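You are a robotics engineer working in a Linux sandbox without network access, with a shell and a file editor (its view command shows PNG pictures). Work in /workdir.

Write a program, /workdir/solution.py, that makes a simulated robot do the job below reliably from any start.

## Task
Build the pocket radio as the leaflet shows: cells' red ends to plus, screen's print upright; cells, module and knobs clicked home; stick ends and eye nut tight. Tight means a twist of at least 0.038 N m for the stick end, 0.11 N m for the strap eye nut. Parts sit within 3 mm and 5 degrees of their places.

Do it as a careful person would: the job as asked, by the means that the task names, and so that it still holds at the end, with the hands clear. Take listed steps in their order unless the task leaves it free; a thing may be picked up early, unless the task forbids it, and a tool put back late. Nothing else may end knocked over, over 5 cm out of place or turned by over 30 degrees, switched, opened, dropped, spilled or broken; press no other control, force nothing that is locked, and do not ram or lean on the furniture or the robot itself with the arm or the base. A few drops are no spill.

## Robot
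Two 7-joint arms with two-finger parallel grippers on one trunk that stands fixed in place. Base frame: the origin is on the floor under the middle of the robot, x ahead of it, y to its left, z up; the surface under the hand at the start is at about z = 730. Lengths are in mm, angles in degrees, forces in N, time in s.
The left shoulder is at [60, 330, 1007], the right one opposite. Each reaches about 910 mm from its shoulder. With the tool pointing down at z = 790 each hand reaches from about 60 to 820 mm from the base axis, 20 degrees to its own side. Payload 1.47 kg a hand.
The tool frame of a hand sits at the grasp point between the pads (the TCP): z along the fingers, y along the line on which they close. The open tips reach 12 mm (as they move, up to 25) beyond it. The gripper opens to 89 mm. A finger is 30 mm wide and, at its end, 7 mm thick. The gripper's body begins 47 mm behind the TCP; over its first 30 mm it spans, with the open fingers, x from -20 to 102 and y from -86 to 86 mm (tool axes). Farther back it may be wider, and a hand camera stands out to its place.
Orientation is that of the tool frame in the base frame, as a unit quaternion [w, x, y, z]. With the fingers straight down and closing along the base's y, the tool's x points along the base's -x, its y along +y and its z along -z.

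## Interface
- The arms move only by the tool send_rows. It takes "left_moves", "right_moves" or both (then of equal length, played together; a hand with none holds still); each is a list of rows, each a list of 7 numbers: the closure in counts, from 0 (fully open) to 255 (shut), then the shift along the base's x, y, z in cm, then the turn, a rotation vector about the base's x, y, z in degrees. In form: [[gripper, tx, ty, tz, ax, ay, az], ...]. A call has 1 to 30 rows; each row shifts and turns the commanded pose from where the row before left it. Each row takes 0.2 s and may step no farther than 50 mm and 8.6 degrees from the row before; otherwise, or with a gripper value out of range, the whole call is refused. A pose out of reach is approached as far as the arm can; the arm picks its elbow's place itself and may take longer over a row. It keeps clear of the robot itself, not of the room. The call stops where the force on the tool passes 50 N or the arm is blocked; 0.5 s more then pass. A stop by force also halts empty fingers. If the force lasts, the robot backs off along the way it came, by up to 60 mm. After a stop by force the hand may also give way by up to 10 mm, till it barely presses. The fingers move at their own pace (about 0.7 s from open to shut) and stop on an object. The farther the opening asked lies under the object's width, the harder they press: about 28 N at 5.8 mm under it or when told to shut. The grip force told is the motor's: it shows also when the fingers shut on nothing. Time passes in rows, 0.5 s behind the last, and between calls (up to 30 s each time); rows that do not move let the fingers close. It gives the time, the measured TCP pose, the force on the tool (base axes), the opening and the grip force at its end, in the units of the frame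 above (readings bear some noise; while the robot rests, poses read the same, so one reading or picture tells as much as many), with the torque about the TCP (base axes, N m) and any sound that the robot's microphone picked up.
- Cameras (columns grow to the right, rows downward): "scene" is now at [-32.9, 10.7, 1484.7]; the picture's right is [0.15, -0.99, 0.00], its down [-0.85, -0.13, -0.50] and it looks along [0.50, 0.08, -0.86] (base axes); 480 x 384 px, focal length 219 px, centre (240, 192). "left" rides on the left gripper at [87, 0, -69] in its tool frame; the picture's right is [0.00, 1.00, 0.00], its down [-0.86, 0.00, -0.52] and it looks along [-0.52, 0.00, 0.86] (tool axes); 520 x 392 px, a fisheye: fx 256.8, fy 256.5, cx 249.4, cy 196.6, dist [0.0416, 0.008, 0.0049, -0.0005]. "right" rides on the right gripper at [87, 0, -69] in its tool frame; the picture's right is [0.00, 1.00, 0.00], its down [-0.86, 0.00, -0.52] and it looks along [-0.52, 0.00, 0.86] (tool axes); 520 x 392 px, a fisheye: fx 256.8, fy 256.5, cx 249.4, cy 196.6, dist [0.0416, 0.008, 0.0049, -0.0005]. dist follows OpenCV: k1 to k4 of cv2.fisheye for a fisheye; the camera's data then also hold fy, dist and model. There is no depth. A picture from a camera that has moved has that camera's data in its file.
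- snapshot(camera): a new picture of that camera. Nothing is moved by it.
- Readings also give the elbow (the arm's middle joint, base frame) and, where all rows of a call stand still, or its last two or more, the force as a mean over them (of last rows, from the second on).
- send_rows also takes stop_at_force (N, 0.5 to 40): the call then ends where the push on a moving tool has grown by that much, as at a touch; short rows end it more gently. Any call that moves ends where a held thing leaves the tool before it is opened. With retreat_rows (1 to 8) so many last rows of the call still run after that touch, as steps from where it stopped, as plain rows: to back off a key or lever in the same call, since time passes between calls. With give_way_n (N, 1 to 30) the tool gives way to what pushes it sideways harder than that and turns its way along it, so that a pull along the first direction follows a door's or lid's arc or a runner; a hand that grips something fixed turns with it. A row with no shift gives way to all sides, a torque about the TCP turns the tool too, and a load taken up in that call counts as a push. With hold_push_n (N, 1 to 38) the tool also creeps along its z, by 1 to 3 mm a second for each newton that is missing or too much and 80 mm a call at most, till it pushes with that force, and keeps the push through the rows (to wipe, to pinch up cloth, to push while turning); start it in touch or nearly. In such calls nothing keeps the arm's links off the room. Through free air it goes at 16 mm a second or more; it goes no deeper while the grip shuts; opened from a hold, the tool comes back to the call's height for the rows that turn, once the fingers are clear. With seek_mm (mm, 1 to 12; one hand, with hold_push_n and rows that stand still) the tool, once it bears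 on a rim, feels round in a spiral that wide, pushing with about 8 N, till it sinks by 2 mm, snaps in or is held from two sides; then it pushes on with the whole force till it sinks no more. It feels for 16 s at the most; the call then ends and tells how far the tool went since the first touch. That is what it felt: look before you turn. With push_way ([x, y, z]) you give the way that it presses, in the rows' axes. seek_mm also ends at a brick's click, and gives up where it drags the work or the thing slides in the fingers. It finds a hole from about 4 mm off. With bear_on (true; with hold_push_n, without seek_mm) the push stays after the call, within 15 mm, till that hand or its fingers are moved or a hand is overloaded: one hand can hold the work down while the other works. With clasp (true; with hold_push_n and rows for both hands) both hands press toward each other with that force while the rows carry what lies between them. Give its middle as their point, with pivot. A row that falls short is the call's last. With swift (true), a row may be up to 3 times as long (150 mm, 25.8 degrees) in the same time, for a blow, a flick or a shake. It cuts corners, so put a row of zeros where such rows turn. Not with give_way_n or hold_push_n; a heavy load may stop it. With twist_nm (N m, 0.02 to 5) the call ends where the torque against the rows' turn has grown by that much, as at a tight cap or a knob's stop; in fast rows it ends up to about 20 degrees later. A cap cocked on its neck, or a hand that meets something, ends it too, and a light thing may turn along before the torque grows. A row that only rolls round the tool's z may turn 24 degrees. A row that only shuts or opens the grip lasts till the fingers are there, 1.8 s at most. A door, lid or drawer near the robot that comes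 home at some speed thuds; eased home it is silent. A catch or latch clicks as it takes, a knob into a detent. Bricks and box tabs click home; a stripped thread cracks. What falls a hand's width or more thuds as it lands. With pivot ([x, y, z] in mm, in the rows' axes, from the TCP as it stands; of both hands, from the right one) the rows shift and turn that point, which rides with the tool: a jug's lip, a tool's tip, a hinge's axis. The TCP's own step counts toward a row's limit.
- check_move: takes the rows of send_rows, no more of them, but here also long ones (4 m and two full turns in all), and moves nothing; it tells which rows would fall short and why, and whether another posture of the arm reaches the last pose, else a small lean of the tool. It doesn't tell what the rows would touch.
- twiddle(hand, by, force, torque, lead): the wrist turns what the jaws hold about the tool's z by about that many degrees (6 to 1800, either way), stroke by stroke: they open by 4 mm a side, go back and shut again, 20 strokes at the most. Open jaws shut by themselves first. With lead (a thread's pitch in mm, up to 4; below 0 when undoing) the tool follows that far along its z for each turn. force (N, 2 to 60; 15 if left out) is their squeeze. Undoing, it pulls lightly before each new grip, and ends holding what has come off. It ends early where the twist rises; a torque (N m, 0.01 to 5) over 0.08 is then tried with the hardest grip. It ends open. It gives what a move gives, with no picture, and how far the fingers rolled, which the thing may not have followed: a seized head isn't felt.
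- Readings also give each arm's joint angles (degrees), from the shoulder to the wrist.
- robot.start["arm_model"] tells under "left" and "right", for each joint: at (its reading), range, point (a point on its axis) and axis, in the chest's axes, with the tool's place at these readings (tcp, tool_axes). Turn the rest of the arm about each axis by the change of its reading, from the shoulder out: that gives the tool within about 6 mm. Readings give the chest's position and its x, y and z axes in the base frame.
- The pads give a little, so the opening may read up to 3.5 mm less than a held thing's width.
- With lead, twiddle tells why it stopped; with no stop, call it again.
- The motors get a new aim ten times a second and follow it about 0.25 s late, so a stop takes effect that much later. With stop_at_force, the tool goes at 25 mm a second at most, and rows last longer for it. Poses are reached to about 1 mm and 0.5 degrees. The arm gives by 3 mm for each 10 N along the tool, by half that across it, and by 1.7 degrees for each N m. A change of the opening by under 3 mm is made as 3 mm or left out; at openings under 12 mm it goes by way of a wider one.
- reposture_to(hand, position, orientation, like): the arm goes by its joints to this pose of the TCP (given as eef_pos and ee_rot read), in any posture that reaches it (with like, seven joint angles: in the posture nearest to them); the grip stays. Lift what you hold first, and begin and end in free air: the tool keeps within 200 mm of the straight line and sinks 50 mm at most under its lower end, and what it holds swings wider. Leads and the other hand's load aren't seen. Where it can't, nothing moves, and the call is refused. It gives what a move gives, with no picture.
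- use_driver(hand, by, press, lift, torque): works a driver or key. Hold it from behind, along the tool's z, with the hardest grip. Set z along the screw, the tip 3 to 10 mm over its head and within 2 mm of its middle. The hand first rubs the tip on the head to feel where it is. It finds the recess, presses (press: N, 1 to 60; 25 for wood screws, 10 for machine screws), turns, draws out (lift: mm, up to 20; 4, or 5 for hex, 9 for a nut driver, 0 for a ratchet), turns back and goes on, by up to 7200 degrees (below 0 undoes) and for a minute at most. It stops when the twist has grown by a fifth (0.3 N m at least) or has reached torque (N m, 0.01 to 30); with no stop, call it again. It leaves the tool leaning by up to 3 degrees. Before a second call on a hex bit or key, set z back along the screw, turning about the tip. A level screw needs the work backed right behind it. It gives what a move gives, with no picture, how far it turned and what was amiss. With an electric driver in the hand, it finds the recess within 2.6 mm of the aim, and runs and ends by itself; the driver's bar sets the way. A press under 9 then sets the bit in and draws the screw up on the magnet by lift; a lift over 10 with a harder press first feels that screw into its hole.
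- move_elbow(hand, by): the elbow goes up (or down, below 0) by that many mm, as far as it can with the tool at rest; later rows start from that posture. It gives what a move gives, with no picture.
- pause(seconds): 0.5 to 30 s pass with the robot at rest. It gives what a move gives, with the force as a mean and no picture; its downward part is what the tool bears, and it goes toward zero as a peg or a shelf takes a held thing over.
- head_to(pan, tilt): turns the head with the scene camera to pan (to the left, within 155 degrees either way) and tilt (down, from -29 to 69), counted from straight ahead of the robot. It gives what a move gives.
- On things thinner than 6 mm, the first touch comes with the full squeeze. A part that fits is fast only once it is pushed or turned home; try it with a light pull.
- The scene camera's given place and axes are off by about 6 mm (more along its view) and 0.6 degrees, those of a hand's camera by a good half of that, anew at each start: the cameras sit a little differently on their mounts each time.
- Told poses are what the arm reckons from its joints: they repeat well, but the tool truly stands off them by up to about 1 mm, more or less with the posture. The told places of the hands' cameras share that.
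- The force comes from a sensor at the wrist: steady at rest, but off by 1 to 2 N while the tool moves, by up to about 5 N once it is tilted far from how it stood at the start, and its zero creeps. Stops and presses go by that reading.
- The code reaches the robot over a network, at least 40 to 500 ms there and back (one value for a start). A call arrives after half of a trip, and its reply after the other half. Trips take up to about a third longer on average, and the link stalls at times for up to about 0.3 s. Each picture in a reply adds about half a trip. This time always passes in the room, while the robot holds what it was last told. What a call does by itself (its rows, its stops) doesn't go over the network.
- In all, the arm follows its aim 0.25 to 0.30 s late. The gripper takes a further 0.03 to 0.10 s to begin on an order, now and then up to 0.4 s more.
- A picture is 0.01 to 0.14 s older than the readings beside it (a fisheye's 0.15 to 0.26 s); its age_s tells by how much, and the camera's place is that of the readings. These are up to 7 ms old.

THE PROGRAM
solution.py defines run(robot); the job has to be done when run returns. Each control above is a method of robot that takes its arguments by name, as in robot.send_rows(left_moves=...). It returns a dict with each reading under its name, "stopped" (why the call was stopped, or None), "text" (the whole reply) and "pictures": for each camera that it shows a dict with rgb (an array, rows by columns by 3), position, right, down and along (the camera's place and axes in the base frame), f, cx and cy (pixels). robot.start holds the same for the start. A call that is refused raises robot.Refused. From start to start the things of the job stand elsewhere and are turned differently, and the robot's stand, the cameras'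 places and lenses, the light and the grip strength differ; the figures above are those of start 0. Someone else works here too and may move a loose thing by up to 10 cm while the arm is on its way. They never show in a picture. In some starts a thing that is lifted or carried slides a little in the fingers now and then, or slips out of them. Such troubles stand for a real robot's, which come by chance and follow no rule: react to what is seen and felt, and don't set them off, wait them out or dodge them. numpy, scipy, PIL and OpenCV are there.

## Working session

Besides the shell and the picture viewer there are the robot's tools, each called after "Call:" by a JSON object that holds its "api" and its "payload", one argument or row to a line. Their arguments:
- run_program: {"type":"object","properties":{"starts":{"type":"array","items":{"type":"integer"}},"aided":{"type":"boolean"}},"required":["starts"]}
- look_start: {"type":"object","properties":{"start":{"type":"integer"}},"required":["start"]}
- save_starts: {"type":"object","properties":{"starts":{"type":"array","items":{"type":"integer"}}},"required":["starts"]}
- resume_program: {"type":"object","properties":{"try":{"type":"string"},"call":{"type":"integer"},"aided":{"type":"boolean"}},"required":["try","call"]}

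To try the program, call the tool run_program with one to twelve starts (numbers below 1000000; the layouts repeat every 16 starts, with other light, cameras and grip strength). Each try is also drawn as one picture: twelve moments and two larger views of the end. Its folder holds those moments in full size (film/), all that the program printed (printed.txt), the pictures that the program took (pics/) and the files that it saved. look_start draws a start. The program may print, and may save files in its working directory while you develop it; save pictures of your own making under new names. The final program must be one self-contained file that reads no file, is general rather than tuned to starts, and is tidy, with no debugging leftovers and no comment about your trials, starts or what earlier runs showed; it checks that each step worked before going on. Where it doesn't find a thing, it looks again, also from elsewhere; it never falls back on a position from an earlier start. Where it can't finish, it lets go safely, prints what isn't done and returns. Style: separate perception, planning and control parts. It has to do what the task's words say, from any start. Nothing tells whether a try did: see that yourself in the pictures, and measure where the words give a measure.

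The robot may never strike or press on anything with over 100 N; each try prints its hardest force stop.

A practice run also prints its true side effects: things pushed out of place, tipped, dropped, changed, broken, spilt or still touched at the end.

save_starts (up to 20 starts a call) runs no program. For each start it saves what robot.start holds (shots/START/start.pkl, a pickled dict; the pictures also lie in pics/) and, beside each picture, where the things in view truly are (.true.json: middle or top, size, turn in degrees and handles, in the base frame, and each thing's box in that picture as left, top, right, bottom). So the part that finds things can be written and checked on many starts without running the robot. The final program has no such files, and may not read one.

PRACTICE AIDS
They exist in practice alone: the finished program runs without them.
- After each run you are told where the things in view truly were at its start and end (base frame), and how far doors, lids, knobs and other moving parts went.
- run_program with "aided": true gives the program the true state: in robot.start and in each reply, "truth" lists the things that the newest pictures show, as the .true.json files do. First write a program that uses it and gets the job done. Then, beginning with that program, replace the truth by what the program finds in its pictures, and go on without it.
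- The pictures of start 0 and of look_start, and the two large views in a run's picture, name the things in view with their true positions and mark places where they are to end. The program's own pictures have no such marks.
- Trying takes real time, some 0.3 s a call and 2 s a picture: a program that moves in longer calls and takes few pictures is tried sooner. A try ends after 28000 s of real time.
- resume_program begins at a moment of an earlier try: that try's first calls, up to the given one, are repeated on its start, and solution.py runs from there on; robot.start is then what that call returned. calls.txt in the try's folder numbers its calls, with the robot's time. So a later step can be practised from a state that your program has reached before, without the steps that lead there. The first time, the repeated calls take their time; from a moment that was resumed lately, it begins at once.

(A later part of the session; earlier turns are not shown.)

```bash
cd /workdir && cat src/i_hand.py; cat dev/log.py dev/snap.py dev/show.py dev/build.sh dev/ed.py
```

```text
# ======================================================================================
# Control
# ======================================================================================

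class Trouble(Exception):
    """Something didn't go as planned; looking again and trying anew may mend it."""


def closure_for(opening):
    return float(np.clip(255 * (1 - opening / WIDEST), 0, 255))


class Hand:
    """One arm with its gripper and its camera. Every move is reckoned from the measured pose."""

    def __init__(self, robot, side):
        self.robot, self.side, self.arm = robot, side, Arm(robot.start, side)
        self.mount, self.offset = CAMERA_IN_TOOL, np.zeros(3)
        self.reply, self.clicked = robot.start, False
        self.closure, self.held_width = 0.0, None

    def read(self, name):
        return self.reply[f"{self.side}_{name}"]

    def pose(self):
        pose = shift(*self.offset + self.read("eef_pos"))
        pose[:3, :3] = Rotation.from_quat(np.roll(self.read("ee_rot"), -1)).as_matrix()
        return pose

    def view(self):
        picture = self.robot.snapshot(camera=self.side)["pictures"][self.side]
        return View(picture, self.pose()[:3, 3], self.read("grip_width"), self.mount)

    def call(self, control, **arguments):
        """Runs one of the robot's controls and tells why it stopped early, if it did."""
        try:
            self.reply = control(**arguments)
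        except self.robot.Refused as refusal:
            raise Trouble(f"the robot refused a move ({refusal})") from None
        self.clicked |= any(sound in (self.reply.get("heard") or "") for sound in ("snap", "click"))
        if self.held_width and self.read("grip_width") < 0.6 * self.held_width:
            self.held_width = None
            raise Trouble("the part slipped out of the fingers")
        return self.reply["stopped"]

    def follow(self, poses, **options):
        """Goes through the poses, a row for each, and comes to rest."""
        rows = np.array([[self.closure, *(end - start)[:3, 3] / 10, *turn_between(start, end)]
                         for start, end in zip(poses, [*poses[1:], poses[-1]])])
        for first in range(0, len(rows), 30):
            stop = self.call(self.robot.send_rows, **{f"{self.side}_moves": rows[first:first + 30].tolist()}, **options)
            if stop:
                return stop
        return None

    def go(self, poses):
        """Follows a way that ought to be free."""
        stop = self.follow(poses)
        if not self.is_at(poses[-1], 6, 3):
            raise Trouble(f"the arm didn't get all the way ({stop or 'it fell short'})")

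    def is_at(self, target, distance, angle):
        pose = self.pose()
        return norm((target - pose)[:3, 3]) < distance and norm(turn_between(pose, target)) < angle

    def move(self, target):
        if not self.is_at(target, 1, 0.5):
            self.go(line(self.pose(), target))

    def align(self, target):
        """Goes to the pose as exactly as the arm can."""
        for _ in range(4):
            if not self.is_at(target, 0.45, 0.4):
                self.go(line(self.pose(), target))

    def roll(self, angle):
        """Turns the upright tool about the vertical."""
        count = int(abs(angle) / 23) + 1
        self.go([self.pose() @ turn(Z, -part) for part in np.linspace(0, angle, count + 1)])

    def swing_to(self, target):
        """Goes up, round the shoulder and down again to the target."""
        start, joints = self.pose(), self.arm.posture(target)
        wrist = self.arm.wrist_angle(target) if joints is None else joints[6]
        over = self.arm.path(raised(start), self.read("joint angles")[6], raised(target), wrist)
        self.go(line(start, over[0])[:-1] + over + line(over[-1], target)[1:])

    def reposture_to(self, target):
        """Goes up, over the target by the joints into the arm's best posture, and down again."""
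        over = raised(target, TRANSIT_Z)
        joints = self.arm.posture(over)
        self.follow(line(self.pose(), raised(self.pose(), TRANSIT_Z)))
        if joints is None or self.pose()[2, 3] < CRUISE_Z - 3:
            raise Trouble("the arm found no way")
        self.call(self.robot.reposture_to, hand=self.side, position=(over[:3, 3] - self.offset).tolist(),
                  orientation=np.roll(Rotation.from_matrix(over[:3, :3]).as_quat(), 1).tolist(), like=joints.tolist())
        self.move(target)

    def travel(self, target):
        """Goes to the target over all that lies on the bench: by rows with a load or if it is near, else by joints."""
        joints, held = self.arm.posture(raised(target)), self.held_width
        near = joints is None or np.abs(joints - self.read("joint angles")).max() < 25
        first, second = (self.swing_to, self.reposture_to)[::1 if held or near else -1]
        try:
            first(target)
        except Trouble:
            if held != self.held_width:
                raise
            second(target)

    def park(self):
        self.travel(self.arm.pose_at(310, 38 * self.arm.sign, 980, 120 * self.arm.sign))

    def feel(self, target, force, stretch=100.0):
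        """Goes slowly and straight to the target, and tells whether it was stopped by a touch."""
        for waypoint in line(self.pose(), target, stretch)[1:]:
            if self.follow(line(self.pose(), waypoint, 2.5), stop_at_force=force):
                return True
        if not self.is_at(target, 4, 3):
            raise Trouble("the arm fell short")
        return False

    def press(self, force, **options):
        """Pushes along the tool, then eases off."""
        self.follow([self.pose()] * 8, hold_push_n=force, **options)
        self.follow([self.pose()] * 5, hold_push_n=1.5)

    def rub(self, radius):
        """Presses lightly while it goes round in a widening circle."""
        steps = [radius * min(k / 8, 1) * turn(Z, 45 * k)[:3, 0] for k in range(17)] + [np.zeros(3)] * 3
        self.follow([shift(*step) @ self.pose() for step in steps], hold_push_n=3)

    def open(self, opening):
        self.held_width = None
        if closure_for(opening) != self.closure:
            self.closure = closure_for(opening)
            self.follow([self.pose()])

    def grip(self, width):
        """Shuts the fingers and tells whether they hold something of that width."""
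        self.open(0)
        if -4.5 < self.read("grip_width") - width < 3:
            self.held_width = self.read("grip_width")
        return bool(self.held_width)

    def twiddle(self, pitch, torque):
        """Screws the held part on; tells how far the fingers rolled and whether the twist was reached."""
        self.held_width = None
        stop = self.call(self.robot.twiddle, hand=self.side, by=540, force=15, lead=pitch, torque=torque)
        self.closure = closure_for(self.read("grip_width"))
        if stop and "twist" not in stop:
            raise Trouble(f"the part couldn't be turned ({stop})")
        return self.reply["fingers rolled"], bool(stop)


# ---- development only: logging
import pickle as _pk, time as _tm, functools as _ft, sys as _sys
np.set_printoptions(linewidth=200, suppress=True, precision=1)
_L = open('log.txt', 'a', buffering=1); _S = {'n': 0, 'truth': None, 'clock': 0, 'calls': 0}
_TN = {'cell':'lithium cell','face shell':'radio face shell','knob':'trim knob','eye nut':'strap eye nut'}
def _log(*a): print('%.0f #%d' % (_S['clock'], _S['calls']), *a, file=_L)
def _tilt(p): return np.degrees(np.arccos(np.clip(p[2, 2], -1, 1)))
def _th(t):
    s = '%s %s y%.0f t%.0f sc%.2f' % (t.kind.name if t.kind else 'shell', t.middle, heading(t.pose[:3, 2] if abs(t.pose[2,2]) < .8 else t.pose[:3, 0]), _tilt(t.pose), t.score)
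    T = [u for u in _S['truth'] or [] if t.kind and u['name'] == _TN.get(t.kind.name, t.kind.name)]
    if T:
        u = min(T, key=lambda u: norm(np.array(u['centre']) - t.middle)); s += ' | err %s y%s t%s' % (t.middle - u['centre'], u['yaw'], u['tilt'])
    return s
class _Rec:
    def __init__(s, robot): s._r = robot; s.start = robot.start; s.Refused = robot.Refused; s._last = robot.start
    def __getattr__(s, k):
        f = getattr(s._r, k)
        def call(**a):
            try: r = f(**a)
            except s.Refused as e: _log('   REFUSED', k, e); raise
            _S['calls'] += 1
            if k == 'snapshot':
                _S['n'] += 1; h = a['camera']; _S['truth'] = r.get('truth'); B = _S['B']
                who = '-'.join(_sys._getframe(i).f_code.co_name for i in (3, 2)).replace('-view', '').replace('wrapper-', '')
                H = B.hands.get(h)
                _pk.dump({'pic': r['pictures'][h], 'truth': r.get('truth'), 'hand': h, 'state': {k: v for k, v in s._last.items() if k not in ('pictures', 'truth', 'text')},
                          'mount': H and H.mount, 'offset': H and H.offset, 'site': B.world and B.world.site, 'held': B.held and (B.held.kind.name, B.held.pose),
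                          'radio': B.world and [(t.kind and t.kind.name, t.pose) for t in B.world.radio], 'loose': B.world and [(t.kind.name, t.pose, t.score) for t in B.world.loose]},
                         open(f"snap_{_S['n']:03d}_{h}_{who}.pkl", 'wb'))
            else:
                s._last = r; _S['clock'] = r['clock']
                h = a.get('hand') or ('left' if 'left_moves' in a else 'right')
                opts = {x: v for x, v in a.items() if x in ('stop_at_force', 'hold_push_n', 'seek_mm', 'torque', 'push_way')}
                if r.get('stopped') or r.get('heard') or 'hold_push_n' in a or k == 'twiddle':
                    _log('     ', k[:4], *opts.values(), 'at', r[h + '_eef_pos'], 'F', r[h + '_wrist_force'], 'T', r[h + '_wrist_torque'], 'w', r[h + '_grip_width'], r.get('heard') or '', r.get('fingers rolled', ''),
                         str(r.get('stopped') or '').replace('the force on the tool changed by as much as was asked; the commanded pose now lies on the row\'s line, as far along as the tool got', 'TOUCH')[:150])
            return r
        return call
def _wrap(owner, name, after):
    f = owner[name] if isinstance(owner, dict) else getattr(owner, name)
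    @_ft.wraps(f)
    def wrapper(*a, **k):
        r = f(*a, **k); after(r, *a); return r
    owner.__setitem__(name, wrapper) if isinstance(owner, dict) else setattr(owner, name, wrapper)
def _refined(r, t, views, frame, *a):
    who = _sys._getframe(2).f_code.co_name
    if who != 'settle':
        d = inverse(frame) @ r.pose @ t.back @ frame
        _log('    ', who, 'p%d' % _S['n'], 'd', d[:3, 3], turn_between(np.eye(4), d), _th(r))
_wrap(globals(), 'refine', _refined)
_wrap(globals(), 'calibrate', lambda r, *a: _log('cal', r[1][:3, 3], '%.2f' % heading(r[1][:3, 0]), r[2], (r[0] - CAMERA_IN_TOOL)[:3, 3]))
_wrap(globals(), 'find_shell', lambda r, *a: _log('shell', r[0][:2, 3], '%.2f' % r[1]))
_wrap(globals(), 'marking', lambda r, t, v: r is not None and _log('     mark %.2f' % r, telling_face(t)[:3, 2]))
_wrap(globals(), 'settle', lambda r, t, *a: _sys._getframe(2).f_code.co_name == 'take' and _log('    hover p%d' % _S['n'], r.middle - t.middle, _th(r)))
_wrap(World, 'search', lambda r, w, v, c, half, *a: half[1] > 200 and _log('survey', ' '.join('%s%.2f' % (t.kind.name[:2], t.score) for t in w.loose), 'lacking', [k for k, K in KINDS.items() if w.lacking(K)], 'cpu %.0f' % _tm.process_time()))
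_wrap(Builder, 'locate', lambda r, b: _log(b.step.name.upper(), 'p%d' % _S['n'], _th(r)))
_wrap(Builder, 'take', lambda r, b, p: _log('    took', b.hand.side, 'builds' if p.builds else 'moves', 'open +%.0f' % (p.opening - p.width), 'w', b.hand.held_width, 'off', (inverse(p.pick) @ b.hand.pose())[:3, 3], np.round(b.hand.read('joint angles'))))
_wrap(Builder, 'height', lambda r, b: _S.get('h') == (_S['calls'], round(r, 1)) or _S.update(h=(_S['calls'], round(r, 1))) or _log('      height %.1f' % r, (b.carried().pose - b.seat())[:2, 3]))
_wrap(Hand, 'align', lambda r, h, t: h.is_at(t, .6, .5) or _log('      align', (h.pose() - t)[:3, 3], turn_between(t, h.pose())))
_init = Builder.__init__
def _new(b, robot): _S['B'] = b; _init(b, robot)
Builder.__init__ = _new
_ti = Trouble.__init__
def _tnew(t, m): _log('!!!', m); _ti(t, m)
Trouble.__init__ = _tnew
_run = run
def run(robot):
    _run(_Rec(robot)); _log('END cpu %.0f' % _tm.process_time())
import sys; sys.path.insert(0,'/workdir/dev')
from ds import *
def snap(run,n):
    f=glob.glob(f'/workdir/runs/{run}/snap_{n:03d}_*')[0]; d=load(f); h=d['hand']
    v=View(d['pic'],np.array(d['state'][h+'_eef_pos'])+d['offset'],d['state'][h+'_grip_width'],d['mount']); v.d=d; v.truth=d['truth']; v.hand=h
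    if d['site'] is not None: v.balance(d['site'])
    return v
def world(v):
    d=v.d; W=World(d['site'])
    for k,p in d['radio'][1:]: W.build_in(Thing(KINDS[k].shape,p,KINDS[k]))
    W.loose=[Thing(KINDS[k].shape,p,KINDS[k],sc) for k,p,sc in d['loose']]; return W
def planner(W,s): st=load(f'/workdir/shots/{s%16}/start.pkl'); return Planner(W,[Arm(st,h) for h in('right','left')])
def held(v): k,p=v.d['held']; return Thing(KINDS[k].shape,v.tool@p,KINDS[k])
import sys; sys.path.insert(0,'/workdir/dev')
from snap import *
ims=[]
for a in sys.argv[1:]:
    run,n=a.split(':'); v=snap(run,int(n)); im=v.rgb.clip(0,255).astype(np.uint8).copy()
    W=world(v)
    for t in W.loose+([held(v)] if v.d['held'] else []):
        for p in outline_in(v,t)[1]: im[int(round(p[1])),int(round(p[0]))]=(255,0,255)
    cv2.putText(im,a,(4,14),0,.5,(255,0,0),1); ims.append(im)
    st=v.d['state']; print(a,st[v.hand+'_eef_pos'],st[v.hand+'_joint angles'],st[v.hand+'_elbow'])
while len(ims)%2 and len(ims)>1: ims.append(ims[0]*0)
cv2.imwrite('/workdir/pics/tmp.png',(np.vstack([np.hstack(ims[i:i+2]) for i in range(0,len(ims),2)]))[...,::-1])
#!/bin/bash
# usage: dev/build.sh [final]
cd /workdir
if [ "$1" = final ]; then cat src/*.py > solution.py; else cat src/*.py dev/log.py $1 > solution.py; fi
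python3 -m py_compile solution.py && rm -rf __pycache__; wc -l solution.py
def ed(p,*pairs):
    p='/workdir/'+p; s=open(p).read()
    for a,b in zip(pairs[::2],pairs[1::2]):
        assert s.count(a)>=1,('missing',p,a)
        s=s.replace(a,b)
    open(p,'w').write(s)
def between(p,a,b,new):
    p='/workdir/'+p; s=open(p).read(); i=s.index(a); j=s.index(b,i) if b else len(s)
    open(p,'w').write(s[:i]+new+s[j:])
```

```bash
cd /workdir && cat src/j_job.py
```

```text
class Builder:
    """Does the job, one hand at a time."""

    def __init__(self, robot):
        self.robot = robot
        self.hands = {side: Hand(robot, side) for side in ("right", "left")}
        self.hand = self.world = self.planner = None
        self.step = self.plan = self.held = None

    # ----- Getting to know the workplace

    def set_site(self, shell):
        self.world = World(shell)
        self.planner = Planner(self.world, [hand.arm for hand in self.hands.values()])

    def use(self, arm):
        """Makes this arm the working one; the other one gets out of the way."""
        if self.hand and self.hand.arm is not arm:
            self.hand.park()
        self.hand, self.planner.active = self.hands[arm.side], arm

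    def view(self):
        view = self.hand.view()
        view.balance(self.world.site)
        return view

    def start(self):
        """Finds the back shell, fits both hands' cameras on it and takes stock of the parts."""
        for hand in self.hands.values():
            hand.open(WIDEST)
            hand.park()
        self.set_site(self.spot_shell())
        views = []
        for hand in self.hands.values():
            self.use(hand.arm)
            shell = self.fit_camera()
            if views:
                hand.offset = (self.world.site - shell)[:3, 3]
            else:
                self.set_site(shell)
            views += self.overview(hand.arm)
        self.world.search(views, apply(self.world.site, WORK_AREA[0]), WORK_AREA[1])

    def spot_shell(self):
        for pan, tilt in ((0, 58), (15, 50), (-15, 50), (0, 66), (0, 40)):
            self.robot.head_to(pan=pan, tilt=tilt)
            view = View(self.robot.snapshot(camera="scene")["pictures"]["scene"])
            shell, score = find_shell(view, shift(500, 0, BOARD_Z), (300, 350))
            if score > 0.45:
                return shell
        raise Trouble("the back shell wasn't found")

    def fit_camera(self):
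        """Fits the working hand's camera on the back shell's floor marks, and returns the shell's pose."""
        hand, shell = self.hand, self.world.site
        for height, twist in ((914, 30), (940, 45), (900, 15)):
            hand.travel(self.planner.look_pose(hand.arm, shell[:3, 3], height, twist))
            views = [hand.view()]
            shell, score = find_shell(views[0], shell, (60, 60))
            if score > 0.45:
                hand.move(self.planner.look_pose(hand.arm, shell[:3, 3], height - 70, twist))
                views.append(hand.view())
                for _ in range(3):
                    hand.roll(95 * hand.arm.sign)
                    views.append(hand.view())
                mount, fitted, marks = calibrate(views, shell)
                if marks >= 12:
                    hand.mount = mount
                    return fitted
        raise Trouble(f"the {hand.side} hand's camera couldn't make out the back shell")

    def overview(self, arm):
        self.use(arm)
        self.hand.open(WIDEST)
        views = []
        for pose in self.planner.survey_poses(arm):
            self.hand.travel(pose)
            views.append(self.view())
        return views

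    def look_at(self, thing):
        """Two close views of a part, from different sides."""
        hand, height = self.hand, max(838, 780 + thing.shape.radius, thing.middle[2] + 65)
        hand.travel(self.planner.look_pose(hand.arm, thing.middle, height, 20 + 0.6 * self.planner.jitter()))
        hand.open(WIDEST)
        views = [self.view()]
        hand.roll(80 * hand.arm.sign)
        return views + [self.view()]

    # ----- Finding the next part

    def choices(self):
        """The known parts that could serve the step, the handiest first."""
        def cost(thing):
            plan = self.planner.plan(thing, self.step)
            return plan.cost - 500 * plan.builds - 300 * thing.score if plan else 1e4 - thing.score

        things = [thing for thing in self.world.loose if thing.kind is self.step.kind]
        return sorted(things, key=lambda thing: (not self.is_caught(thing), cost(thing)))

    def search_everywhere(self):
        world = self.world
        arms = sorted(self.planner.arms, key=lambda arm: arm is not self.planner.active)
        views = [view for arm in arms for view in self.overview(arm)]
        for ghosts in (world.ghosts, []):
            if not self.choices():
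                world.ghosts = ghosts
                world.search(views, apply(world.site, WORK_AREA[0]), WORK_AREA[1])
        if not self.choices():
            world.lenience = min(world.lenience + 0.04, 0.16)
            raise Trouble("the part wasn't found")

    def locate(self):
        """A part for the step, freshly seen from close by."""
        world, kind = self.world, self.step.kind
        if not self.choices():
            self.search_everywhere()
        suspect = self.choices()[0]
        for _ in range(2):
            self.use(self.planner.looker(suspect, self.step))
            views, before = self.look_at(suspect), list(world.loose)
            if world.strayed and world.near(suspect.middle, world.radio[:1], 30):
                world.track(views, [suspect])
            world.review(views, suspect)
            found = [thing for thing in world.loose if thing.kind is kind and thing not in before]
            if not found:
                world.ghosts.append(suspect)
                raise Trouble("the part isn't where it was expected")
            thing = min(found, key=lambda thing: norm(thing.middle - suspect.middle))
            if norm(thing.middle - suspect.middle) < 40:
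                break
            suspect = thing
        world.allow_for(thing)
        if kind.bore or kind.ribbed:
            world.loose.remove(thing)
            try:
                thing = self.right_way_up(thing, views)
            finally:
                world.loose.append(thing)
        return thing

    def right_way_up(self, thing, views):
        """Of the poses that share the part's outline, the one that its ribs or its bore bear out."""
        options, marks = lookalikes(thing), []
        for option in options:
            mark = max(filter(None, (marking(option, view) for view in views)), default=None)
            if abs(telling_face(option)[2, 2]) < 0.6 and (mark or 0) < 2:
                pose = self.planner.face_look_pose(self.hand.arm, option)
                if pose is not None:
                    self.hand.travel(pose)
                    view = self.view()
                    closer = marking(settle(option, [*views, view], self.world.radio + self.world.loose), view)
                    mark = max(filter(None, (mark, closer)), default=None)
            marks.append(1.0 if mark is None else mark)
            if marks[-1] > 2:
                break
        return options[int(np.argmax(marks))]

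    # ----- Handling a part

    def take(self, plan):
        """Looks once more from right above, then grips the part."""
        world = self.world
        self.use(plan.arm)
        hand = self.hand
        hand.travel(plan.hover())
        hand.open(plan.opening)
        fit = settle(plan.thing, [self.view()], world.others(plan.thing), 2.0)
        if fit.score < plan.thing.kind.sure - 0.12 or norm(fit.middle - plan.thing.middle) > 5:
            raise Trouble("the part is no longer in its place")
        pick = shift(*(fit.middle - plan.thing.middle) * (1, 1, 0)) @ plan.pick
        hand.move(pick @ inverse(plan.pick) @ plan.hover())
        if hand.feel(pick, 4):
            if not hand.is_at(pick, 3, 3):
                raise Trouble("the fingers met something beside the part")
            hand.move(hand.pose() @ shift(z=-1.5))
        else:
            hand.align(pick)
        if not hand.grip(plan.width):
            if hand.read("grip_width") < 0.5 * plan.width:
                world.loose.remove(plan.thing)
                world.ghosts.append(plan.thing)
            raise Trouble(f"the fingers closed to {hand.read('grip_width')} mm instead of {plan.width:.0f}")
        x, _, z = (inverse(hand.pose()) @ pick)[:3, 3]
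        self.plan, self.held = plan, plan.thing.at(shift(x, 0, z) @ inverse(plan.pick) @ plan.thing.pose)
        world.loose.remove(plan.thing)

    def carried(self):
        return self.held.at(self.hand.pose() @ self.held.pose)

    def check_hold(self, view):
        """Finds how the part really sits in the fingers, since it may have slid."""
        fit = fit_in_hand(self.carried(), view)
        if fit.score > 0.35:
            self.held = fit.at(inverse(view.tool) @ fit.pose)

    def lift(self):
        """Raises the held part clear of its surroundings."""
        if self.is_fast(self.carried()) or self.hand.feel(shift(z=10) @ self.hand.pose(), 15):
            self.world.loose.append(self.let_go())
            raise Trouble("the part doesn't come free")

    def let_go(self, margin=None):
        """Opens the fingers just enough and takes the hand away; returns the part as it was left."""
        hand, thing = self.hand, self.carried()
        self.held = None
        hand.open(self.plan.opening if margin is None else self.plan.width + margin)
        hand.move(raised(hand.pose()))
        return thing

    def set_down(self, end):
        """Brings the held part over the end pose and lowers it until it stands."""
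        hand = self.hand
        hand.travel(shift(z=22) @ end)
        hand.feel(shift(z=-10) @ end, 3)
        thing = levelled(self.let_go())
        self.world.loose.append(self.planner.on_ground(thing, thing.middle))

    # ----- Putting a part in

    def seat(self):
        return self.world.seat(self.step)

    def height(self):
        return misfit(self.carried(), self.seat())[1]

    def is_caught(self, thing):
        """Whether the part is so deep in its seat that the seat guides it."""
        aside, above, askew = misfit(thing, self.seat())
        return aside < 4.5 and above < self.step.caught and askew < 8

    def has_clicked(self):
        return any(hand.clicked for hand in self.hands.values())

    def is_fast(self, thing):
        """Whether the part hangs on the radio, so that the radio would come along if it were lifted."""
        return misfit(thing, self.seat())[0] < 12 and (self.has_clicked() or self.step.thread and self.is_caught(thing))

    def aim(self):
        """The tool's pose that brings the held part into its seat, as the camera sees both now."""
        view = self.view()
        self.check_hold(view)
        self.world.track([view], [self.carried()])
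        end = seated(self.carried(), self.seat()) @ self.held.back
        if norm(swing(end[:3, 2], -Z)) > 9:
            raise Trouble("the part hangs askew in the fingers")
        return end

    def enter(self):
        """Lowers the held part until its seat guides it; where it catches on the rim, it feels around."""
        hand, step = self.hand, self.step
        over = shift(z=step.rim + 10)
        hand.travel(over @ self.plan.end)
        for radius in (1.3, 1.3, 2.2, 2.2, 3):
            end = self.aim()
            hand.align(shift(z=step.rim + 3) @ end)
            hand.feel(shift(z=-2.5) @ end, 3, stretch=7)
            if self.height() > step.caught:
                hand.rub(radius)
            if self.height() > step.caught and (is_round(self.held) or radius == 3):
                hand.press(8, seek_mm=4)
            if self.height() > step.caught:
                self.check_hold(self.view())
            if self.height() < step.caught or self.has_clicked():
                return
            hand.move(placed(hand.pose(), (*hand.pose()[:2, 3], (over @ end)[2, 3])))
        raise Trouble("the part didn't go into its seat")

    def click(self):
        for force in (self.step.push, self.step.push + 8):
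            self.hand.press(force)
            if self.has_clicked():
                return
        raise Trouble("the part didn't click home")

    def screw(self):
        """Turns the part down its thread, with the fingers following it, until it is tight at two tries in a row."""
        hand, (pitch, torque) = self.hand, self.step.thread
        height = max(self.height(), 0)
        tips = self.seat() @ shift(*self.step.kind.grips[0][0])
        for _ in range(8):
            rolled, tight = hand.twiddle(pitch, torque)
            height = max(height - pitch * rolled / 360, 0)
            tool = fingertips_at(shift(z=height) @ tips @ turn(Z, heading(-hand.pose()[:3, 0])) @ DOWN, self.plan.width)
            self.held = self.held.at(inverse(tool) @ shift(z=height) @ self.seat())
            if tight and rolled < 45:
                return
            hand.move(tool)
        raise Trouble("the part didn't get tight")

    def confirm(self, thing):
        """Looks whether the part sits in its place, and from then on counts it as a piece of the radio."""
        world, views = self.world, self.look_at(thing)
        covers = thing.shape is FACE_SHELL
        if not covers:
            world.track(views, [thing])
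        thing = thing.at(seated(thing, self.seat()))
        fit = refine(thing, views, thing.pose, (2, 2, 2, 3, 3, 3), [] if covers else world.radio)
        aside, above, _ = misfit(fit, self.seat())
        if fit.score < 0.25 or np.hypot(aside, above) > 4:
            world.loose.append(fit)
            raise Trouble("the part isn't seen in its place")
        world.build_in(thing)

    def put_in(self):
        if not self.is_caught(self.carried()):
            self.lift()
            self.enter()
        self.world.strayed = True
        if self.step.push:
            self.click()
        if self.step.thread:
            self.screw()
        self.confirm(self.let_go(8))

    def is_home(self, thing):
        """Whether a part that lies in its seat needs nothing more."""
        aside, above, askew = misfit(thing, self.seat())
        return aside < 2.5 and above < 2 and askew < 4 and not self.step.thread and self.has_clicked() >= bool(self.step.push)

    # ----- The job

    def clear_hand(self):
        """Gets the hand empty and clear after a trouble, and notes where the part is to be looked for."""
        hand = self.hand
        if self.held and hand.held_width:
            with contextlib.suppress(Trouble):
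                self.lift()
                self.set_down(self.plan.pick)
        with contextlib.suppress(Trouble):
            if self.held:
                self.world.strayed, thing = True, self.carried()
                self.world.loose.append(thing if self.is_caught(thing) else self.planner.on_ground(thing, thing.middle))
                self.let_go(8)
            if hand.closure == 255:
                hand.open(hand.read("grip_width") + 8)
            hand.move(raised(hand.pose()))

    def advance(self):
        """Brings the step's part one move on, and tells whether it is in."""
        thing = self.locate()
        if self.is_home(thing):
            self.world.loose.remove(thing)
            self.confirm(thing)
            return True
        if not self.is_fast(thing):
            for hand in self.hands.values():
                hand.clicked = False
        plan = self.planner.plan(thing, self.step)
        if plan is None:
            raise Trouble("the part lies where it can't be gripped")
        self.take(plan)
        if plan.builds:
            self.put_in()
        else:
            self.lift()
            self.set_down(plan.end)
        return plan.builds

    def build(self, step):
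        self.step, self.planner.chance = step, 0.0
        self.world.expect(step.kind)
        for _ in range(20):
            try:
                if self.advance():
                    return
            except Trouble as trouble:
                print(f"{step.name}: {trouble}.")
                self.planner.chance = min(self.planner.chance + 30, 150)
                self.clear_hand()
        raise Trouble(f"the {step.name} couldn't be put in")


def run(robot):
    builder, remaining = Builder(robot), list(STEPS)
    try:
        builder.start()
        while remaining:
            builder.build(remaining[0])
            remaining.pop(0)
        print("The radio is built.")
    except Trouble as trouble:
        print(f"Stopped, as {trouble}. Not done: {', '.join(step.name for step in remaining)}.")
    if builder.hand:
        with contextlib.suppress(Trouble):
            builder.hand.park()
```

```bash
cd /workdir && ls runs | tail -14; grep -v fit_in_hand runs/016_start41/log.txt | awk '/FACE SHELL/{f=1} f' | cut -c1-190 | head -90
```

```text
015_start36
015_start37
015_start38
015_start39
016_start36
016_start37
016_start40
016_start41
016_start42
016_start43
016_start44
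016_start45
016_start46
016_start47
435 #278 FACE SHELL p59 face shell [646.3 299.  759.8] y-160 t7 sc0.94 | err [ 0.3 -1.  -0.2] y110.0 t7
441 #281     hover p60 [-0.4  0.2 -0. ] face shell [645.9 299.3 759.8] y-160 t7 sc0.90 | err [-0.1 -0.7 -0.2] y110.0 t7
450 #287     took left builds open +14 w 46.1 off [-0.4  0.4 -0.3] [ 10.  31. -10. 105.  16.  46. -80.]
457 #290      track p61 d [ 0.1  0.4 -0. ] [-0.  -0.  -0.1] shell [642.5 -25.  767.8] y-0 t0 sc0.00
457 #290      track p61 d [ 0.1 -0.3  0. ] [-0.   0.   0.5] shell [642.6 -25.7 767.8] y2 t0 sc0.87
462 #294       align [-0.6 -0.1 -0.3] [-0.2  0.3  0.2]
468 #298       send 3 at [665.9, -24.5, 804.7] F [-0.2, 0.0, -0.4] T [0.05, -0.07, -0.03] w 46.1   stopped in row 4 (left hand): TOUCH
468 #298       height 4.0 [-0.1  0.1]
472 #299       send 3 at [666.0, -24.4, 804.5] F [0.1, -0.2, 1.2] T [0.07, -0.1, -0.01] w 46.1   
472 #299       height 3.7 [0.1 0.3]
472 #300       height 3.8 [0.2 0.2]
474 #302      track p63 d [ 0. -2.  0.] [-0.   0.   0.1] shell [642.7 -27.6 767.8] y3 t0 sc0.00
474 #302      track p63 d [-0.  -1.1  0. ] [-0.  -0.  -0.6] shell [651.3 -25.  767.8] y-0 t0 sc0.86
479 #306       send 3 at [674.7, -25.1, 823.9] F [0.1, 0.0, 0.4] T [0.02, 0.01, 0.0] w 46.1   stopped in row 4 (left hand): TOUCH
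479 #306       height 23.0 [0.4 0.3]
483 #307       send 3 at [675.0, -24.7, 823.8] F [-0.7, 0.3, 2.3] T [-0.03, 0.01, 0.0] w 46.1   
483 #307       height 22.9 [0.7 0.7]
483 #308       height 22.9 [0.7 0.6]
485 #310      track p65 d [ 0.  -1.1  0. ] [-0.  -0.  -0.2] shell [651.3 -26.2 767.8] y-0 t0 sc0.00
485 #310      track p65 d [-0.1 -1.2  0. ] [-0.  -0.  -1.7] shell [658.3 -26.2 767.8] y0 t0 sc0.00
491 #315       send 3 at [673.5, -26.0, 824.2] F [-0.1, 0.3, 0.5] T [-0.04, 0.0, 0.0] w 46.1   stopped in row 4 (left hand): TOUCH
491 #315       height 23.0 [-0.3 -0.6]
496 #316       send 3 at [673.7, -25.9, 824.1] F [-0.6, 0.3, 2.3] T [0.05, 0.02, -0.02] w 46.1   
496 #316       height 22.9 [-0.1 -0.5]
496 #317       height 23.0 [-0.1 -0.5]
497 #319      track p67 d [ 0. -2.  0.] [-0.  -0.  -0.2] shell [651.3 -27.  767.8] y-0 t0 sc0.00
497 #319      track p67 d [-0.2 -1.1 -0. ] [-0.   0.  -0.2] shell [656.4 -26.1 767.8] y2 t0 sc0.84
502 #323       align [-0.1 -0.2 -0.7] [0.1 0.  0.1]
504 #325       send 3 at [678.6, -25.6, 823.9] F [-0.3, 0.2, 0.9] T [0.03, 0.0, -0.01] w 46.1   stopped in row 3 (left hand): TOUCH
504 #325       height 22.9 [-0.6  0. ]
509 #326       send 3 at [680.1, -25.4, 819.5] F [4.3, -1.4, 2.1] T [0.01, -0.05, 0.03] w 46.1   
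509 #326       height 18.3 [1.3 0.1]
509 #327       height 18.4 [1.2 0.1]
510 #329      track p69 d [-0.  -1.3  0. ] [-0.   0.   0.2] shell [656.4 -27.4 767.8] y2 t0 sc0.00
510 #329      track p69 d [-0.1 -1.5  0. ] [ 0.  -0.  -0.7] shell [661.6 -27.6 767.8] y3 t0 sc0.00
517 #334       send 3 at [679.8, -24.9, 823.2] F [1.4, -0.1, 0.5] T [0.01, -0.03, 0.0] w 46.1   stopped in row 4 (left hand): TOUCH
517 #334       height 22.1 [0.8 0.4]
522 #335       send 3 at [681.0, -25.1, 819.3] F [2.6, -0.9, 2.4] T [0.0, -0.02, 0.03] w 46.1   
522 #335       height 18.2 [2.  0.1]
527 #336       send 8 4 at [684.0, -23.1, 812.9] F [0.4, 0.0, 1.4] T [0.0, -0.01, -0.08] w 46.1   stopped in row 8 (left hand): it sank and bears again, or is held from two sides; the comman
529 #337       send 1.5 at [684.2, -23.1, 813.0] F [-0.6, 0.6, 0.4] T [0.01, -0.07, -0.08] w 46.1   
529 #337       height 12.5 [3.8 2.4]
529 #338       height 13.1 [3.5 2.3]
530 #339 !!! the part didn't go into its seat
533 #341 !!! the arm didn't get all the way (it fell short)
543 #345       send 3 at [622.8, 294.9, 793.5] F [-0.6, 0.2, 0.4] T [0.03, -0.04, 0.01] w 46.1   stopped in row 11 (left hand): TOUCH
557 #354 FACE SHELL p72 face shell [644.2 299.  759.8] y-161 t7 sc0.94 | err [ 0.2 -0.  -0.2] y110.0 t7
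564 #357     hover p73 [-0.3  0.2 -0. ] face shell [643.9 299.2 759.8] y-160 t7 sc0.91 | err [-0.1  0.2 -0.2] y110.0 t7
572 #362     took left moves open +14 w 46.1 off [-0.1 -0.3 -0.1] [  8.  31.  -7. 106.  14.  45. -79.]
581 #365       send 3 at [514.0, -39.2, 807.9] F [-0.5, 0.0, -0.4] T [-0.01, -0.15, 0.0] w 46.1   stopped in row 14 (left hand): TOUCH
596 #375 FACE SHELL p75 face shell [512.  -16.2 765.5] y-90 t6 sc0.87 | err [ 0.  -0.2 -0.5] y-180.0 t6
605 #380     hover p76 [-0.3  0.1  0. ] face shell [511.8 -16.  765.5] y-90 t6 sc0.88 | err [-0.2 -0.  -0.5] y-180.0 t6
615 #387     took right builds open +14 w 46.1 off [ 0.2  0.7 -0.2] [  34.   23.    0.  118.   -7.   34. -141.]
626 #391      track p77 d [-0.   2.2  0. ] [ 0.   0.  -0.1] shell [656.3 -23.9 767.8] y2 t0 sc0.00
626 #391      track p77 d [-0.1  2.1  0. ] [ 0.  -0.   1.4] shell [652.8 -24.  767.8] y1 t0 sc0.00
630 #394       send 3 at [679.5, -24.6, 825.9] F [0.3, -0.5, 0.4] T [0.07, -0.01, -0.01] w 46.1   stopped in row 4 (right hand): TOUCH
630 #394       height 22.9 [0.1 0.2]
635 #395       send 3 at [680.3, -25.3, 819.2] F [3.4, -0.3, 0.2] T [0.06, -0.02, -0.02] w 46.1   
635 #395       height 16.2 [ 1.  -0.5]
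635 #396       height 16.2 [ 1.1 -0.5]
636 #398      track p79 d [0. 1. 0.] [ 0.   0.  -0.1] shell [656.3 -25.1 767.8] y2 t0 sc0.00
636 #398      track p79 d [0.1 1.4 0. ] [-0.   0.  -0.5] shell [647.6 -24.7 767.8] y3 t0 sc0.00
642 #402       send 3 at [679.9, -24.9, 825.3] F [0.6, 0.0, 0.6] T [-0.01, -0.05, -0.02] w 46.1   stopped in row 4 (right hand): TOUCH
642 #402       height 22.2 [0.8 0.2]
646 #403       send 3 at [680.3, -24.5, 818.7] F [0.2, 0.0, 3.6] T [0.02, 0.03, -0.02] w 46.1   
646 #403       height 15.6 [1.1 0.7]
646 #404       height 15.7 [1.1 0.8]
647 #406      track p81 d [-0.   2.4  0. ] [ 0.  -0.   0.4] shell [656.3 -23.7 767.8] y2 t0 sc0.00
647 #406      track p81 d [-0.2  1.6  0. ] [-0.  -0.   0.5] shell [661.5 -22.8 767.8] y0 t0 sc0.00
651 #409       send 3 at [678.8, -24.5, 826.0] F [-0.2, -0.4, 0.3] T [0.08, 0.0, -0.02] w 46.1   stopped in row 4 (right hand): TOUCH
651 #409       height 23.0 [-0.4  0.5]
656 #410       send 3 at [680.4, -25.2, 818.9] F [2.0, -2.0, 2.5] T [0.07, -0.03, 0.01] w 46.1   
656 #410       height 15.8 [ 1.4 -0.4]
656 #411       height 15.9 [ 1.4 -0.4]
657 #413      track p83 d [0. 2. 0.] [ 0.   0.  -0.1] shell [656.3 -24.1 767.8] y2 t0 sc0.00
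657 #413      track p83 d [-0.1  2.   0. ] [ 0.  -0.   1.4] shell [656.3 -24.1 767.8] y1 t0 sc0.00
662 #417       align [ 0.6 -0.   0.3] [ 0.3 -0.1 -0.3]
665 #419       send 3 at [680.2, -25.4, 818.8] F [0.6, -0.8, 0.9] T [0.07, -0.05, -0.01] w 46.1   stopped in row 4 (right hand): TOUCH
665 #419       height 15.6 [ 1.4 -0. ]
669 #420       send 3 at [680.7, -25.0, 818.8] F [1.0, -0.9, 2.7] T [0.1, 0.0, -0.01] w 46.1   
669 #420       height 15.6 [1.8 0.3]
669 #421       height 15.6 [1.8 0.3]
671 #423      track p85 d [-0.   1.8  0. ] [ 0.   0.  -0.2] shell [656.3 -24.4 767.8] y1 t0 sc0.00
671 #423      track p85 d [-0.   1.8  0. ] [ 0.  -0.   1.3] shell [658.1 -24.3 767.8] y1 t0 sc0.00
675 #427       align [-0.2  0.  -0.7] [ 0.2  0.2 -0.3]
677 #428       send 3 at [679.0, -25.1, 825.9] F [0.2, -0.4, 0.5] T [0.05, 0.05, -0.02] w 46.1   stopped in row 4 (right hand): TOUCH
677 #428       height 22.8 [-0.3  0.1]
682 #429       send 3 at [680.2, -25.2, 818.8] F [2.6, -0.9, 2.1] T [0.0, -0.03, 0.01] w 46.1   
682 #429       height 15.7 [1.1 0. ]
698 #430       send 8 4 at [685.2, -21.0, 813.3] F [-2.6, -0.5, 7.3] T [-0.23, 0.19, -0.19] w 46.1   
```

```bash
cd /workdir && cat dev/ds.py dev/test_plan.py dev/heights.py
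```

```text
import sys,glob,pickle,os,numpy as np,cv2
np.set_printoptions(linewidth=200,suppress=True,precision=2)
src=''.join(open(f).read() for f in sorted(glob.glob('/workdir/src/*.py')))
exec(compile(src,'src','exec'),globals())
RUNS={int(d.split('start')[1])%16:d for d in glob.glob('/workdir/runs/01[01]_start*')}
def load(f): return pickle.load(open(f,'rb'))
def save(n,im): cv2.imwrite(n,np.ascontiguousarray(np.clip(im,0,255).astype(np.uint8)[...,::-1]))
def grid(ims,n):
    ims=list(ims)
    while len(ims)%n: ims.append(np.zeros_like(ims[0]))
    return np.vstack([np.hstack(ims[i:i+n]) for i in range(0,len(ims),n)])
def mkview(f):
    d=load(f); h=d['hand']; v=View(d['pic'],d['state'][h+'_eef_pos'],d['state'][h+'_grip_width']); v.hand=h; v.truth=d['truth']; v.file=f; v.state=d['state']; return v
def views(s,tag='',h=''): return [mkview(f) for f in sorted(glob.glob(f'{RUNS[s]}/snap_*{h}_{tag}*.pkl'))]
def true(v,name,near=None):
    t=[t for t in v.truth if t['name']==name]
    if near is not None: t.sort(key=lambda t:np.hypot(*(np.array(t['centre'])-near)[:2]))
    return t[0] if t else None
class Virt:
    """upright virtual pinhole view toward c for drawing"""
    def __init__(s,v,c,size,px,g=.7):
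        s.v=v; s.c=np.array(c,float); s.e=v.camera[:3,3]; a=unit(s.c-s.e); r=np.cross(a,Z)
        if norm(r)<.1: r=-v.camera[:3,0]
        s.r=unit(r-a*(a@r)); s.d=np.cross(a,s.r); s.a=a; s.k=px/size; s.px=px
        t=(np.arange(px)-px/2+.5)/s.k; uv=v.project(s.c+t[None,:,None]*s.r+t[:,None,None]*s.d).astype(np.float32)
        im=cv2.remap(v.rgb,uv[...,0],uv[...,1],cv2.INTER_CUBIC); s.im=(255*(np.clip(im,0,255)/255)**g).astype(np.uint8)
    def uv(s,P):
        d=P-s.e; d=d*(norm(s.c-s.e)/(d@s.a))[:,None]; return np.c_[d@s.r,d@s.d]*s.k+s.px/2-.5
    def dots(s,P,col=(0,255,255),r=1):
        for u in s.uv(P): cv2.circle(s.im,tuple(int(x) for x in np.round(u*16)),int(r*16),col,-1,cv2.LINE_AA,4)
        return s
    def text(s,t): cv2.putText(s.im,t,(3,12),0,.42,(255,255,0),1,cv2.LINE_AA); return s
INV={'cell':'lithium cell','link module':'link module','screen board':'screen board','throttle gimbal':'throttle gimbal','pitch gimbal':'pitch gimbal','face shell':'radio face shell','knob':'trim knob','stick end':'stick end','eye nut':'strap eye nut'}
def cviews(s,tag='',h=''):
    cal=load('/workdir/dev/cal.pkl'); V=views(s,tag,h)
    for v in V: v.camera=v.tool@cal[s,v.hand][0]; v.shell=cal[s,v.hand][1]
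    return V
NAMES={'lithium cell':'cell','link module':'link module','screen board':'screen board','throttle gimbal':'throttle gimbal','pitch gimbal':'pitch gimbal','radio face shell':'face shell','trim knob':'knob','stick end':'stick end','strap eye nut':'eye nut'}
def tilt(p): return np.degrees(np.arccos(np.clip(p[2,2],-1,1)))
import sys; sys.path.insert(0,'/workdir/dev')
from ds import *
import time,json
def true_things(T):
    out=[]
    for t in T:
        if t['name'] not in NAMES: continue
        K=KINDS[NAMES[t['name']]]; k=K.name; c=np.array(t['centre'],float)
        R=turn(Z,t['yaw']+90) if k in('cell','screen board','face shell','link module') else turn(Z,t['yaw'])
        if t['tilt']>60 and k!='cell': R=turn(Z,t['yaw'])@turn(Y,t['tilt'])
        out.append(Thing(K.shape,shift(*c)@R@shift(*-K.shape.middle),K))
    return out
S={**load('/workdir/dev/survey0.pkl'),**load('/workdir/dev/survey1.pkl')}
cal=load('/workdir/dev/cal.pkl'); rng=np.random.default_rng(1)
for s in range(int(sys.argv[1]),16,2):
    st=load(f'/workdir/shots/{s}/start.pkl'); site=cal[s,'left'][1]; W=World(site); arms=[Arm(st,h) for h in('left','right')]
    T={(t['name'],tuple(t['centre'])):t for v in views(s,'survey') for t in v.truth}
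    th=true_things(T.values()); P=Planner(W,arms); t0=time.time()
    for i,t in enumerate(th):
        m=[p for k,p in S[s] if k==t.kind.name and norm(apply(p,t.shape.middle)-t.middle)<5]
        if m and t.shape.radius>30: th[i]=t.at(m[0])
        else:
            pts=t.points(); th[i]=t.at(shift(z=(W.ground(pts)-pts[:,2]).max())@t.pose) if abs((W.ground(pts)-pts[:,2]).max())<2 else t
    W.loose=th; out=[]
    for step in STEPS:
        o=''
        for n in range(4):
            plans=[p for p in (P.plan(t,step) for t in W.loose if t.kind is step.kind) if p]
            if not plans: o+='!'; print([((t.middle-site[:3,3]).round(),tilt(t.pose),[(round(hand_at(g,w+10).gap(W.floor,1),1),round(P.room(g,w+10,W.others(t)),1),[int(P.reaches(a,g)) for a in arms]) for g,w in building_grasps(t)]) for t in W.loose if t.kind is step.kind],site[:2,3]); W.loose.remove([t for t in W.loose if t.kind is step.kind][0]); break
            if len(sys.argv)>2 and not any(p.builds or p.end[2,2]>-.6 for p in plans):
                for t in W.loose:
                    if t.kind is step.kind:
                        print('  ',step.name,(t.middle-site[:3,3]).round(),'site',site[:2,3].round(),'tilt %.0f'%tilt(t.pose),[(round(hand_at(g,w+10).gap(W.floor,1),1),round(P.room(g,w+10,W.others(t)),1),[int(P.reaches(a,g)) for a in arms],[round(a.wrist_angle(g)) for a in arms]) for g,w in (tipping_grasps(t) or building_grasps(t))[:4]])
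            p=min(plans,key=lambda p:p.cost-500*p.builds); P.active=p.arm; W.loose.remove(p.thing); c=p.arm.side[0]
            o+=(c.upper() if p.builds else c+('t' if p.end[2,2]>-.6 else 's'))+('' if p.opening-p.width>13 else str(round(p.opening-p.width)))
            if p.builds: break
            if len(sys.argv)>3: print(step.name,(p.end[:3,3]-site[:3,3]).round(),p.arm.posture(p.end).round())
            u=levelled(p.thing.at(p.end@inverse(p.pick)@p.thing.pose)); W.loose.append(P.on_ground(u,u.middle))
        W.build_in(Thing(step.kind.shape,W.seat(step),step.kind)); out.append(o)
    print(s,' '.join(out),'t %.0f'%(time.time()-t0))
import sys,re,glob,collections
tab=collections.defaultdict(list)
for f in sorted(glob.glob('/workdir/runs/'+sys.argv[1]+'*/log.txt')):
    s=f.split('start')[1].split('/')[0]; cur=None; seq=[]
    for l in open(f):
        m=re.search(r'#\d+ ([A-Z ]+) p\d',l)
        if m:
            if seq: tab[cur].append(s+':'+''.join(seq))
            cur=m[1].replace('LEFT ','').replace('RIGHT ',''); seq=[]
        m=re.search(r'height (\S+)',l)
        if m: seq.append(' %.1f'%float(m[1]))
        if 'send 8 4' in l: seq.append(' seek')
        if 'snap' in l: seq.append('*')
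        if '!!!' in l: seq.append(' !'+l.split('!!! ')[1].split()[2])
    if seq: tab[cur].append(s+':'+''.join(seq))
for k,v in tab.items(): print(k,'  '.join(x for x in v if not x.startswith(tuple(sys.argv[2:]) or 'x'))[:1200])
```

```bash
cd /workdir && grep -v fit_in_hand runs/016_start41/log.txt | awk '/FACE SHELL/{f=1} f' | grep -v 'track\|height\|send\|align' | cut -c1-170 | tail -n +10 | head -60; ls runs/016_start41 | grep -v snap; cat runs/016_start41/printed.txt | tail -30
```

```text
605 #380     hover p76 [-0.3  0.1  0. ] face shell [511.8 -16.  765.5] y-90 t6 sc0.88 | err [-0.2 -0.  -0.5] y-180.0 t6
615 #387     took right builds open +14 w 46.1 off [ 0.2  0.7 -0.2] [  34.   23.    0.  118.   -7.   34. -141.]
702 #433 !!! the part didn't go into its seat
722 #444 FACE SHELL p88 face shell [511.4 -18.4 766. ] y-90 t6 sc0.87 | err [ 0.4 -0.4  0. ] y180.0 t6
734 #449     hover p89 [0.4 0.4 0. ] face shell [511.8 -18.  766. ] y-90 t6 sc0.90 | err [0.8 0.  0. ] y180.0 t6
742 #456     took right builds open +14 w 30.1 off [-0.6 -0.6 -0.4] [ 36.  22.  -2. 119.  -4.  34. 127.]
746 #458 !!! the part slipped out of the fingers
759 #466 FACE SHELL p91 face shell [505.2 -27.9 763.9] y-86 t5 sc0.88 | err [ 0.2  0.1 -0.1] y-175.0 t5
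766 #469     hover p92 [-0.1  0.  -0. ] face shell [505.  -27.9 763.9] y-86 t5 sc0.94 | err [ 0.   0.1 -0.1] y-175.0 t5
773 #474     took right builds open +14 w 30.1 off [0.1 0.2 0. ] [ 45.  22. -13. 120.   3.  34. -63.]
853 #526 !!! the part didn't go into its seat
870 #538 FACE SHELL p104 face shell [503.5 -25.6 763.8] y-87 t5 sc0.87 | err [ 0.5 -0.6 -0.2] y-177.0 t5
882 #543     hover p105 [-0.2 -0.1 -0. ] face shell [503.3 -25.6 763.8] y-87 t5 sc0.90 | err [ 0.3 -0.6 -0.2] y-177.0 t5
890 #549     took right builds open +14 w 30.1 off [-0.1 -0.2 -0.3] [ 34.  22.  -1. 120.  -5.  34. 125.]
977 #599 !!! the part didn't go into its seat
998 #611 FACE SHELL p117 face shell [504.3 -25.6 763.9] y-87 t5 sc0.87 | err [ 0.3 -0.6 -0.1] y-177.0 t5
1009 #616     hover p118 [-0.4 -0.1  0. ] face shell [504.  -25.7 763.9] y-87 t5 sc0.89 | err [-0.  -0.7 -0.1] y-177.0 t5
1018 #622     took right builds open +14 w 46.1 off [ 0.2 -0.6 -0.6] [  32.   22.    1.  120.   -6.   34. -145.]
1101 #665 !!! the part didn't go into its seat
1124 #678 FACE SHELL p130 face shell [505.4 -27.3 763.9] y-88 t5 sc0.87 | err [ 0.4 -0.3 -0.1] y-177.0 t5
1135 #683     hover p131 [-0.5  0.   0. ] face shell [504.9 -27.3 763.9] y-87 t5 sc0.90 | err [-0.1 -0.3 -0.1] y-177.0 t5
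1139 #685     took right builds open +14 w 46.1 off [ 0.4 -0.1 -0.2] [  32.   22.    0.  120.   -6.   34. -145.]
1149 #688 !!! the part slipped out of the fingers
1159 #696 !!! the part isn't where it was expected
1198 #721 survey kn0.89 kn0.89 st0.80 ey0.64 st0.62 lacking ['face shell'] cpu 93
1198 #721 survey kn0.89 kn0.89 st0.80 ey0.64 st0.62 lacking ['face shell'] cpu 102
1198 #721 !!! the part wasn't found
1250 #748 survey kn0.89 kn0.89 st0.80 ey0.64 st0.62 lacking ['face shell'] cpu 112
1250 #748 survey kn0.89 kn0.89 st0.80 ey0.64 st0.62 lacking ['face shell'] cpu 121
1250 #748 !!! the part wasn't found
1300 #774 survey kn0.89 kn0.89 st0.80 ey0.64 st0.62 lacking ['face shell'] cpu 129
1300 #774 survey kn0.89 kn0.89 st0.80 ey0.64 st0.62 lacking ['face shell'] cpu 136
1300 #774 !!! the part wasn't found
1346 #799 survey kn0.89 kn0.89 st0.80 ey0.64 st0.62 lacking ['face shell'] cpu 145
1346 #799 survey kn0.89 kn0.89 st0.80 ey0.64 st0.62 lacking ['face shell'] cpu 153
1346 #799 !!! the part wasn't found
1397 #827 survey kn0.89 kn0.89 st0.80 ey0.64 st0.62 lacking ['face shell'] cpu 162
1397 #827 survey kn0.89 kn0.89 st0.80 ey0.64 st0.62 lacking ['face shell'] cpu 170
1397 #827 !!! the part wasn't found
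1441 #852 survey kn0.89 kn0.89 st0.80 ey0.64 st0.62 lacking ['face shell'] cpu 179
1441 #852 survey kn0.89 kn0.89 st0.80 ey0.64 st0.62 lacking ['face shell'] cpu 187
1441 #852 !!! the part wasn't found
1488 #875 survey kn0.89 kn0.89 st0.80 ey0.64 st0.62 lacking ['face shell'] cpu 195
1488 #875 survey kn0.89 kn0.89 st0.80 ey0.64 st0.62 lacking ['face shell'] cpu 202
1488 #875 !!! the part wasn't found
1538 #903 survey kn0.89 kn0.89 st0.80 ey0.64 st0.62 lacking ['face shell'] cpu 211
1538 #903 survey kn0.89 kn0.89 st0.80 ey0.64 st0.62 lacking ['face shell'] cpu 219
1538 #903 !!! the part wasn't found
1589 #931 survey kn0.89 kn0.89 st0.80 ey0.64 st0.62 lacking ['face shell'] cpu 229
1589 #931 survey kn0.89 kn0.89 st0.80 ey0.64 st0.62 lacking ['face shell'] cpu 237
1589 #931 !!! the part wasn't found
1637 #955 survey kn0.89 kn0.89 st0.80 ey0.64 st0.62 lacking ['face shell'] cpu 247
1637 #955 survey kn0.89 kn0.89 st0.80 ey0.64 st0.62 lacking ['face shell'] cpu 256
1637 #955 !!! the part wasn't found
1685 #981 survey kn0.89 kn0.89 st0.80 ey0.64 st0.62 lacking ['face shell'] cpu 266
1685 #981 survey kn0.89 kn0.89 st0.80 ey0.64 st0.62 lacking ['face shell'] cpu 274
1685 #981 !!! the part wasn't found
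1685 #981 !!! the face shell couldn't be put in
1706 #983 END cpu 274
calls.txt
film
film.png
log.txt
pics
printed.txt
solution.py
face shell: the part didn't go into its seat.
face shell: the part didn't go into its seat.
face shell: the part slipped out of the fingers.
face shell: the part didn't go into its seat.
face shell: the part didn't go into its seat.
face shell: the part didn't go into its seat.
face shell: the part slipped out of the fingers.
face shell: the part isn't where it was expected.
face shell: the part wasn't found.
face shell: the part wasn't found.
face shell: the part wasn't found.
face shell: the part wasn't found.
face shell: the part wasn't found.
face shell: the part wasn't found.
face shell: the part wasn't found.
face shell: the part wasn't found.
face shell: the part wasn't found.
face shell: the part wasn't found.
face shell: the part wasn't found.
Stopped, as the face shell couldn't be put in. Not done: face shell, eye nut, left knob, right knob, left stick end, right stick end.
```

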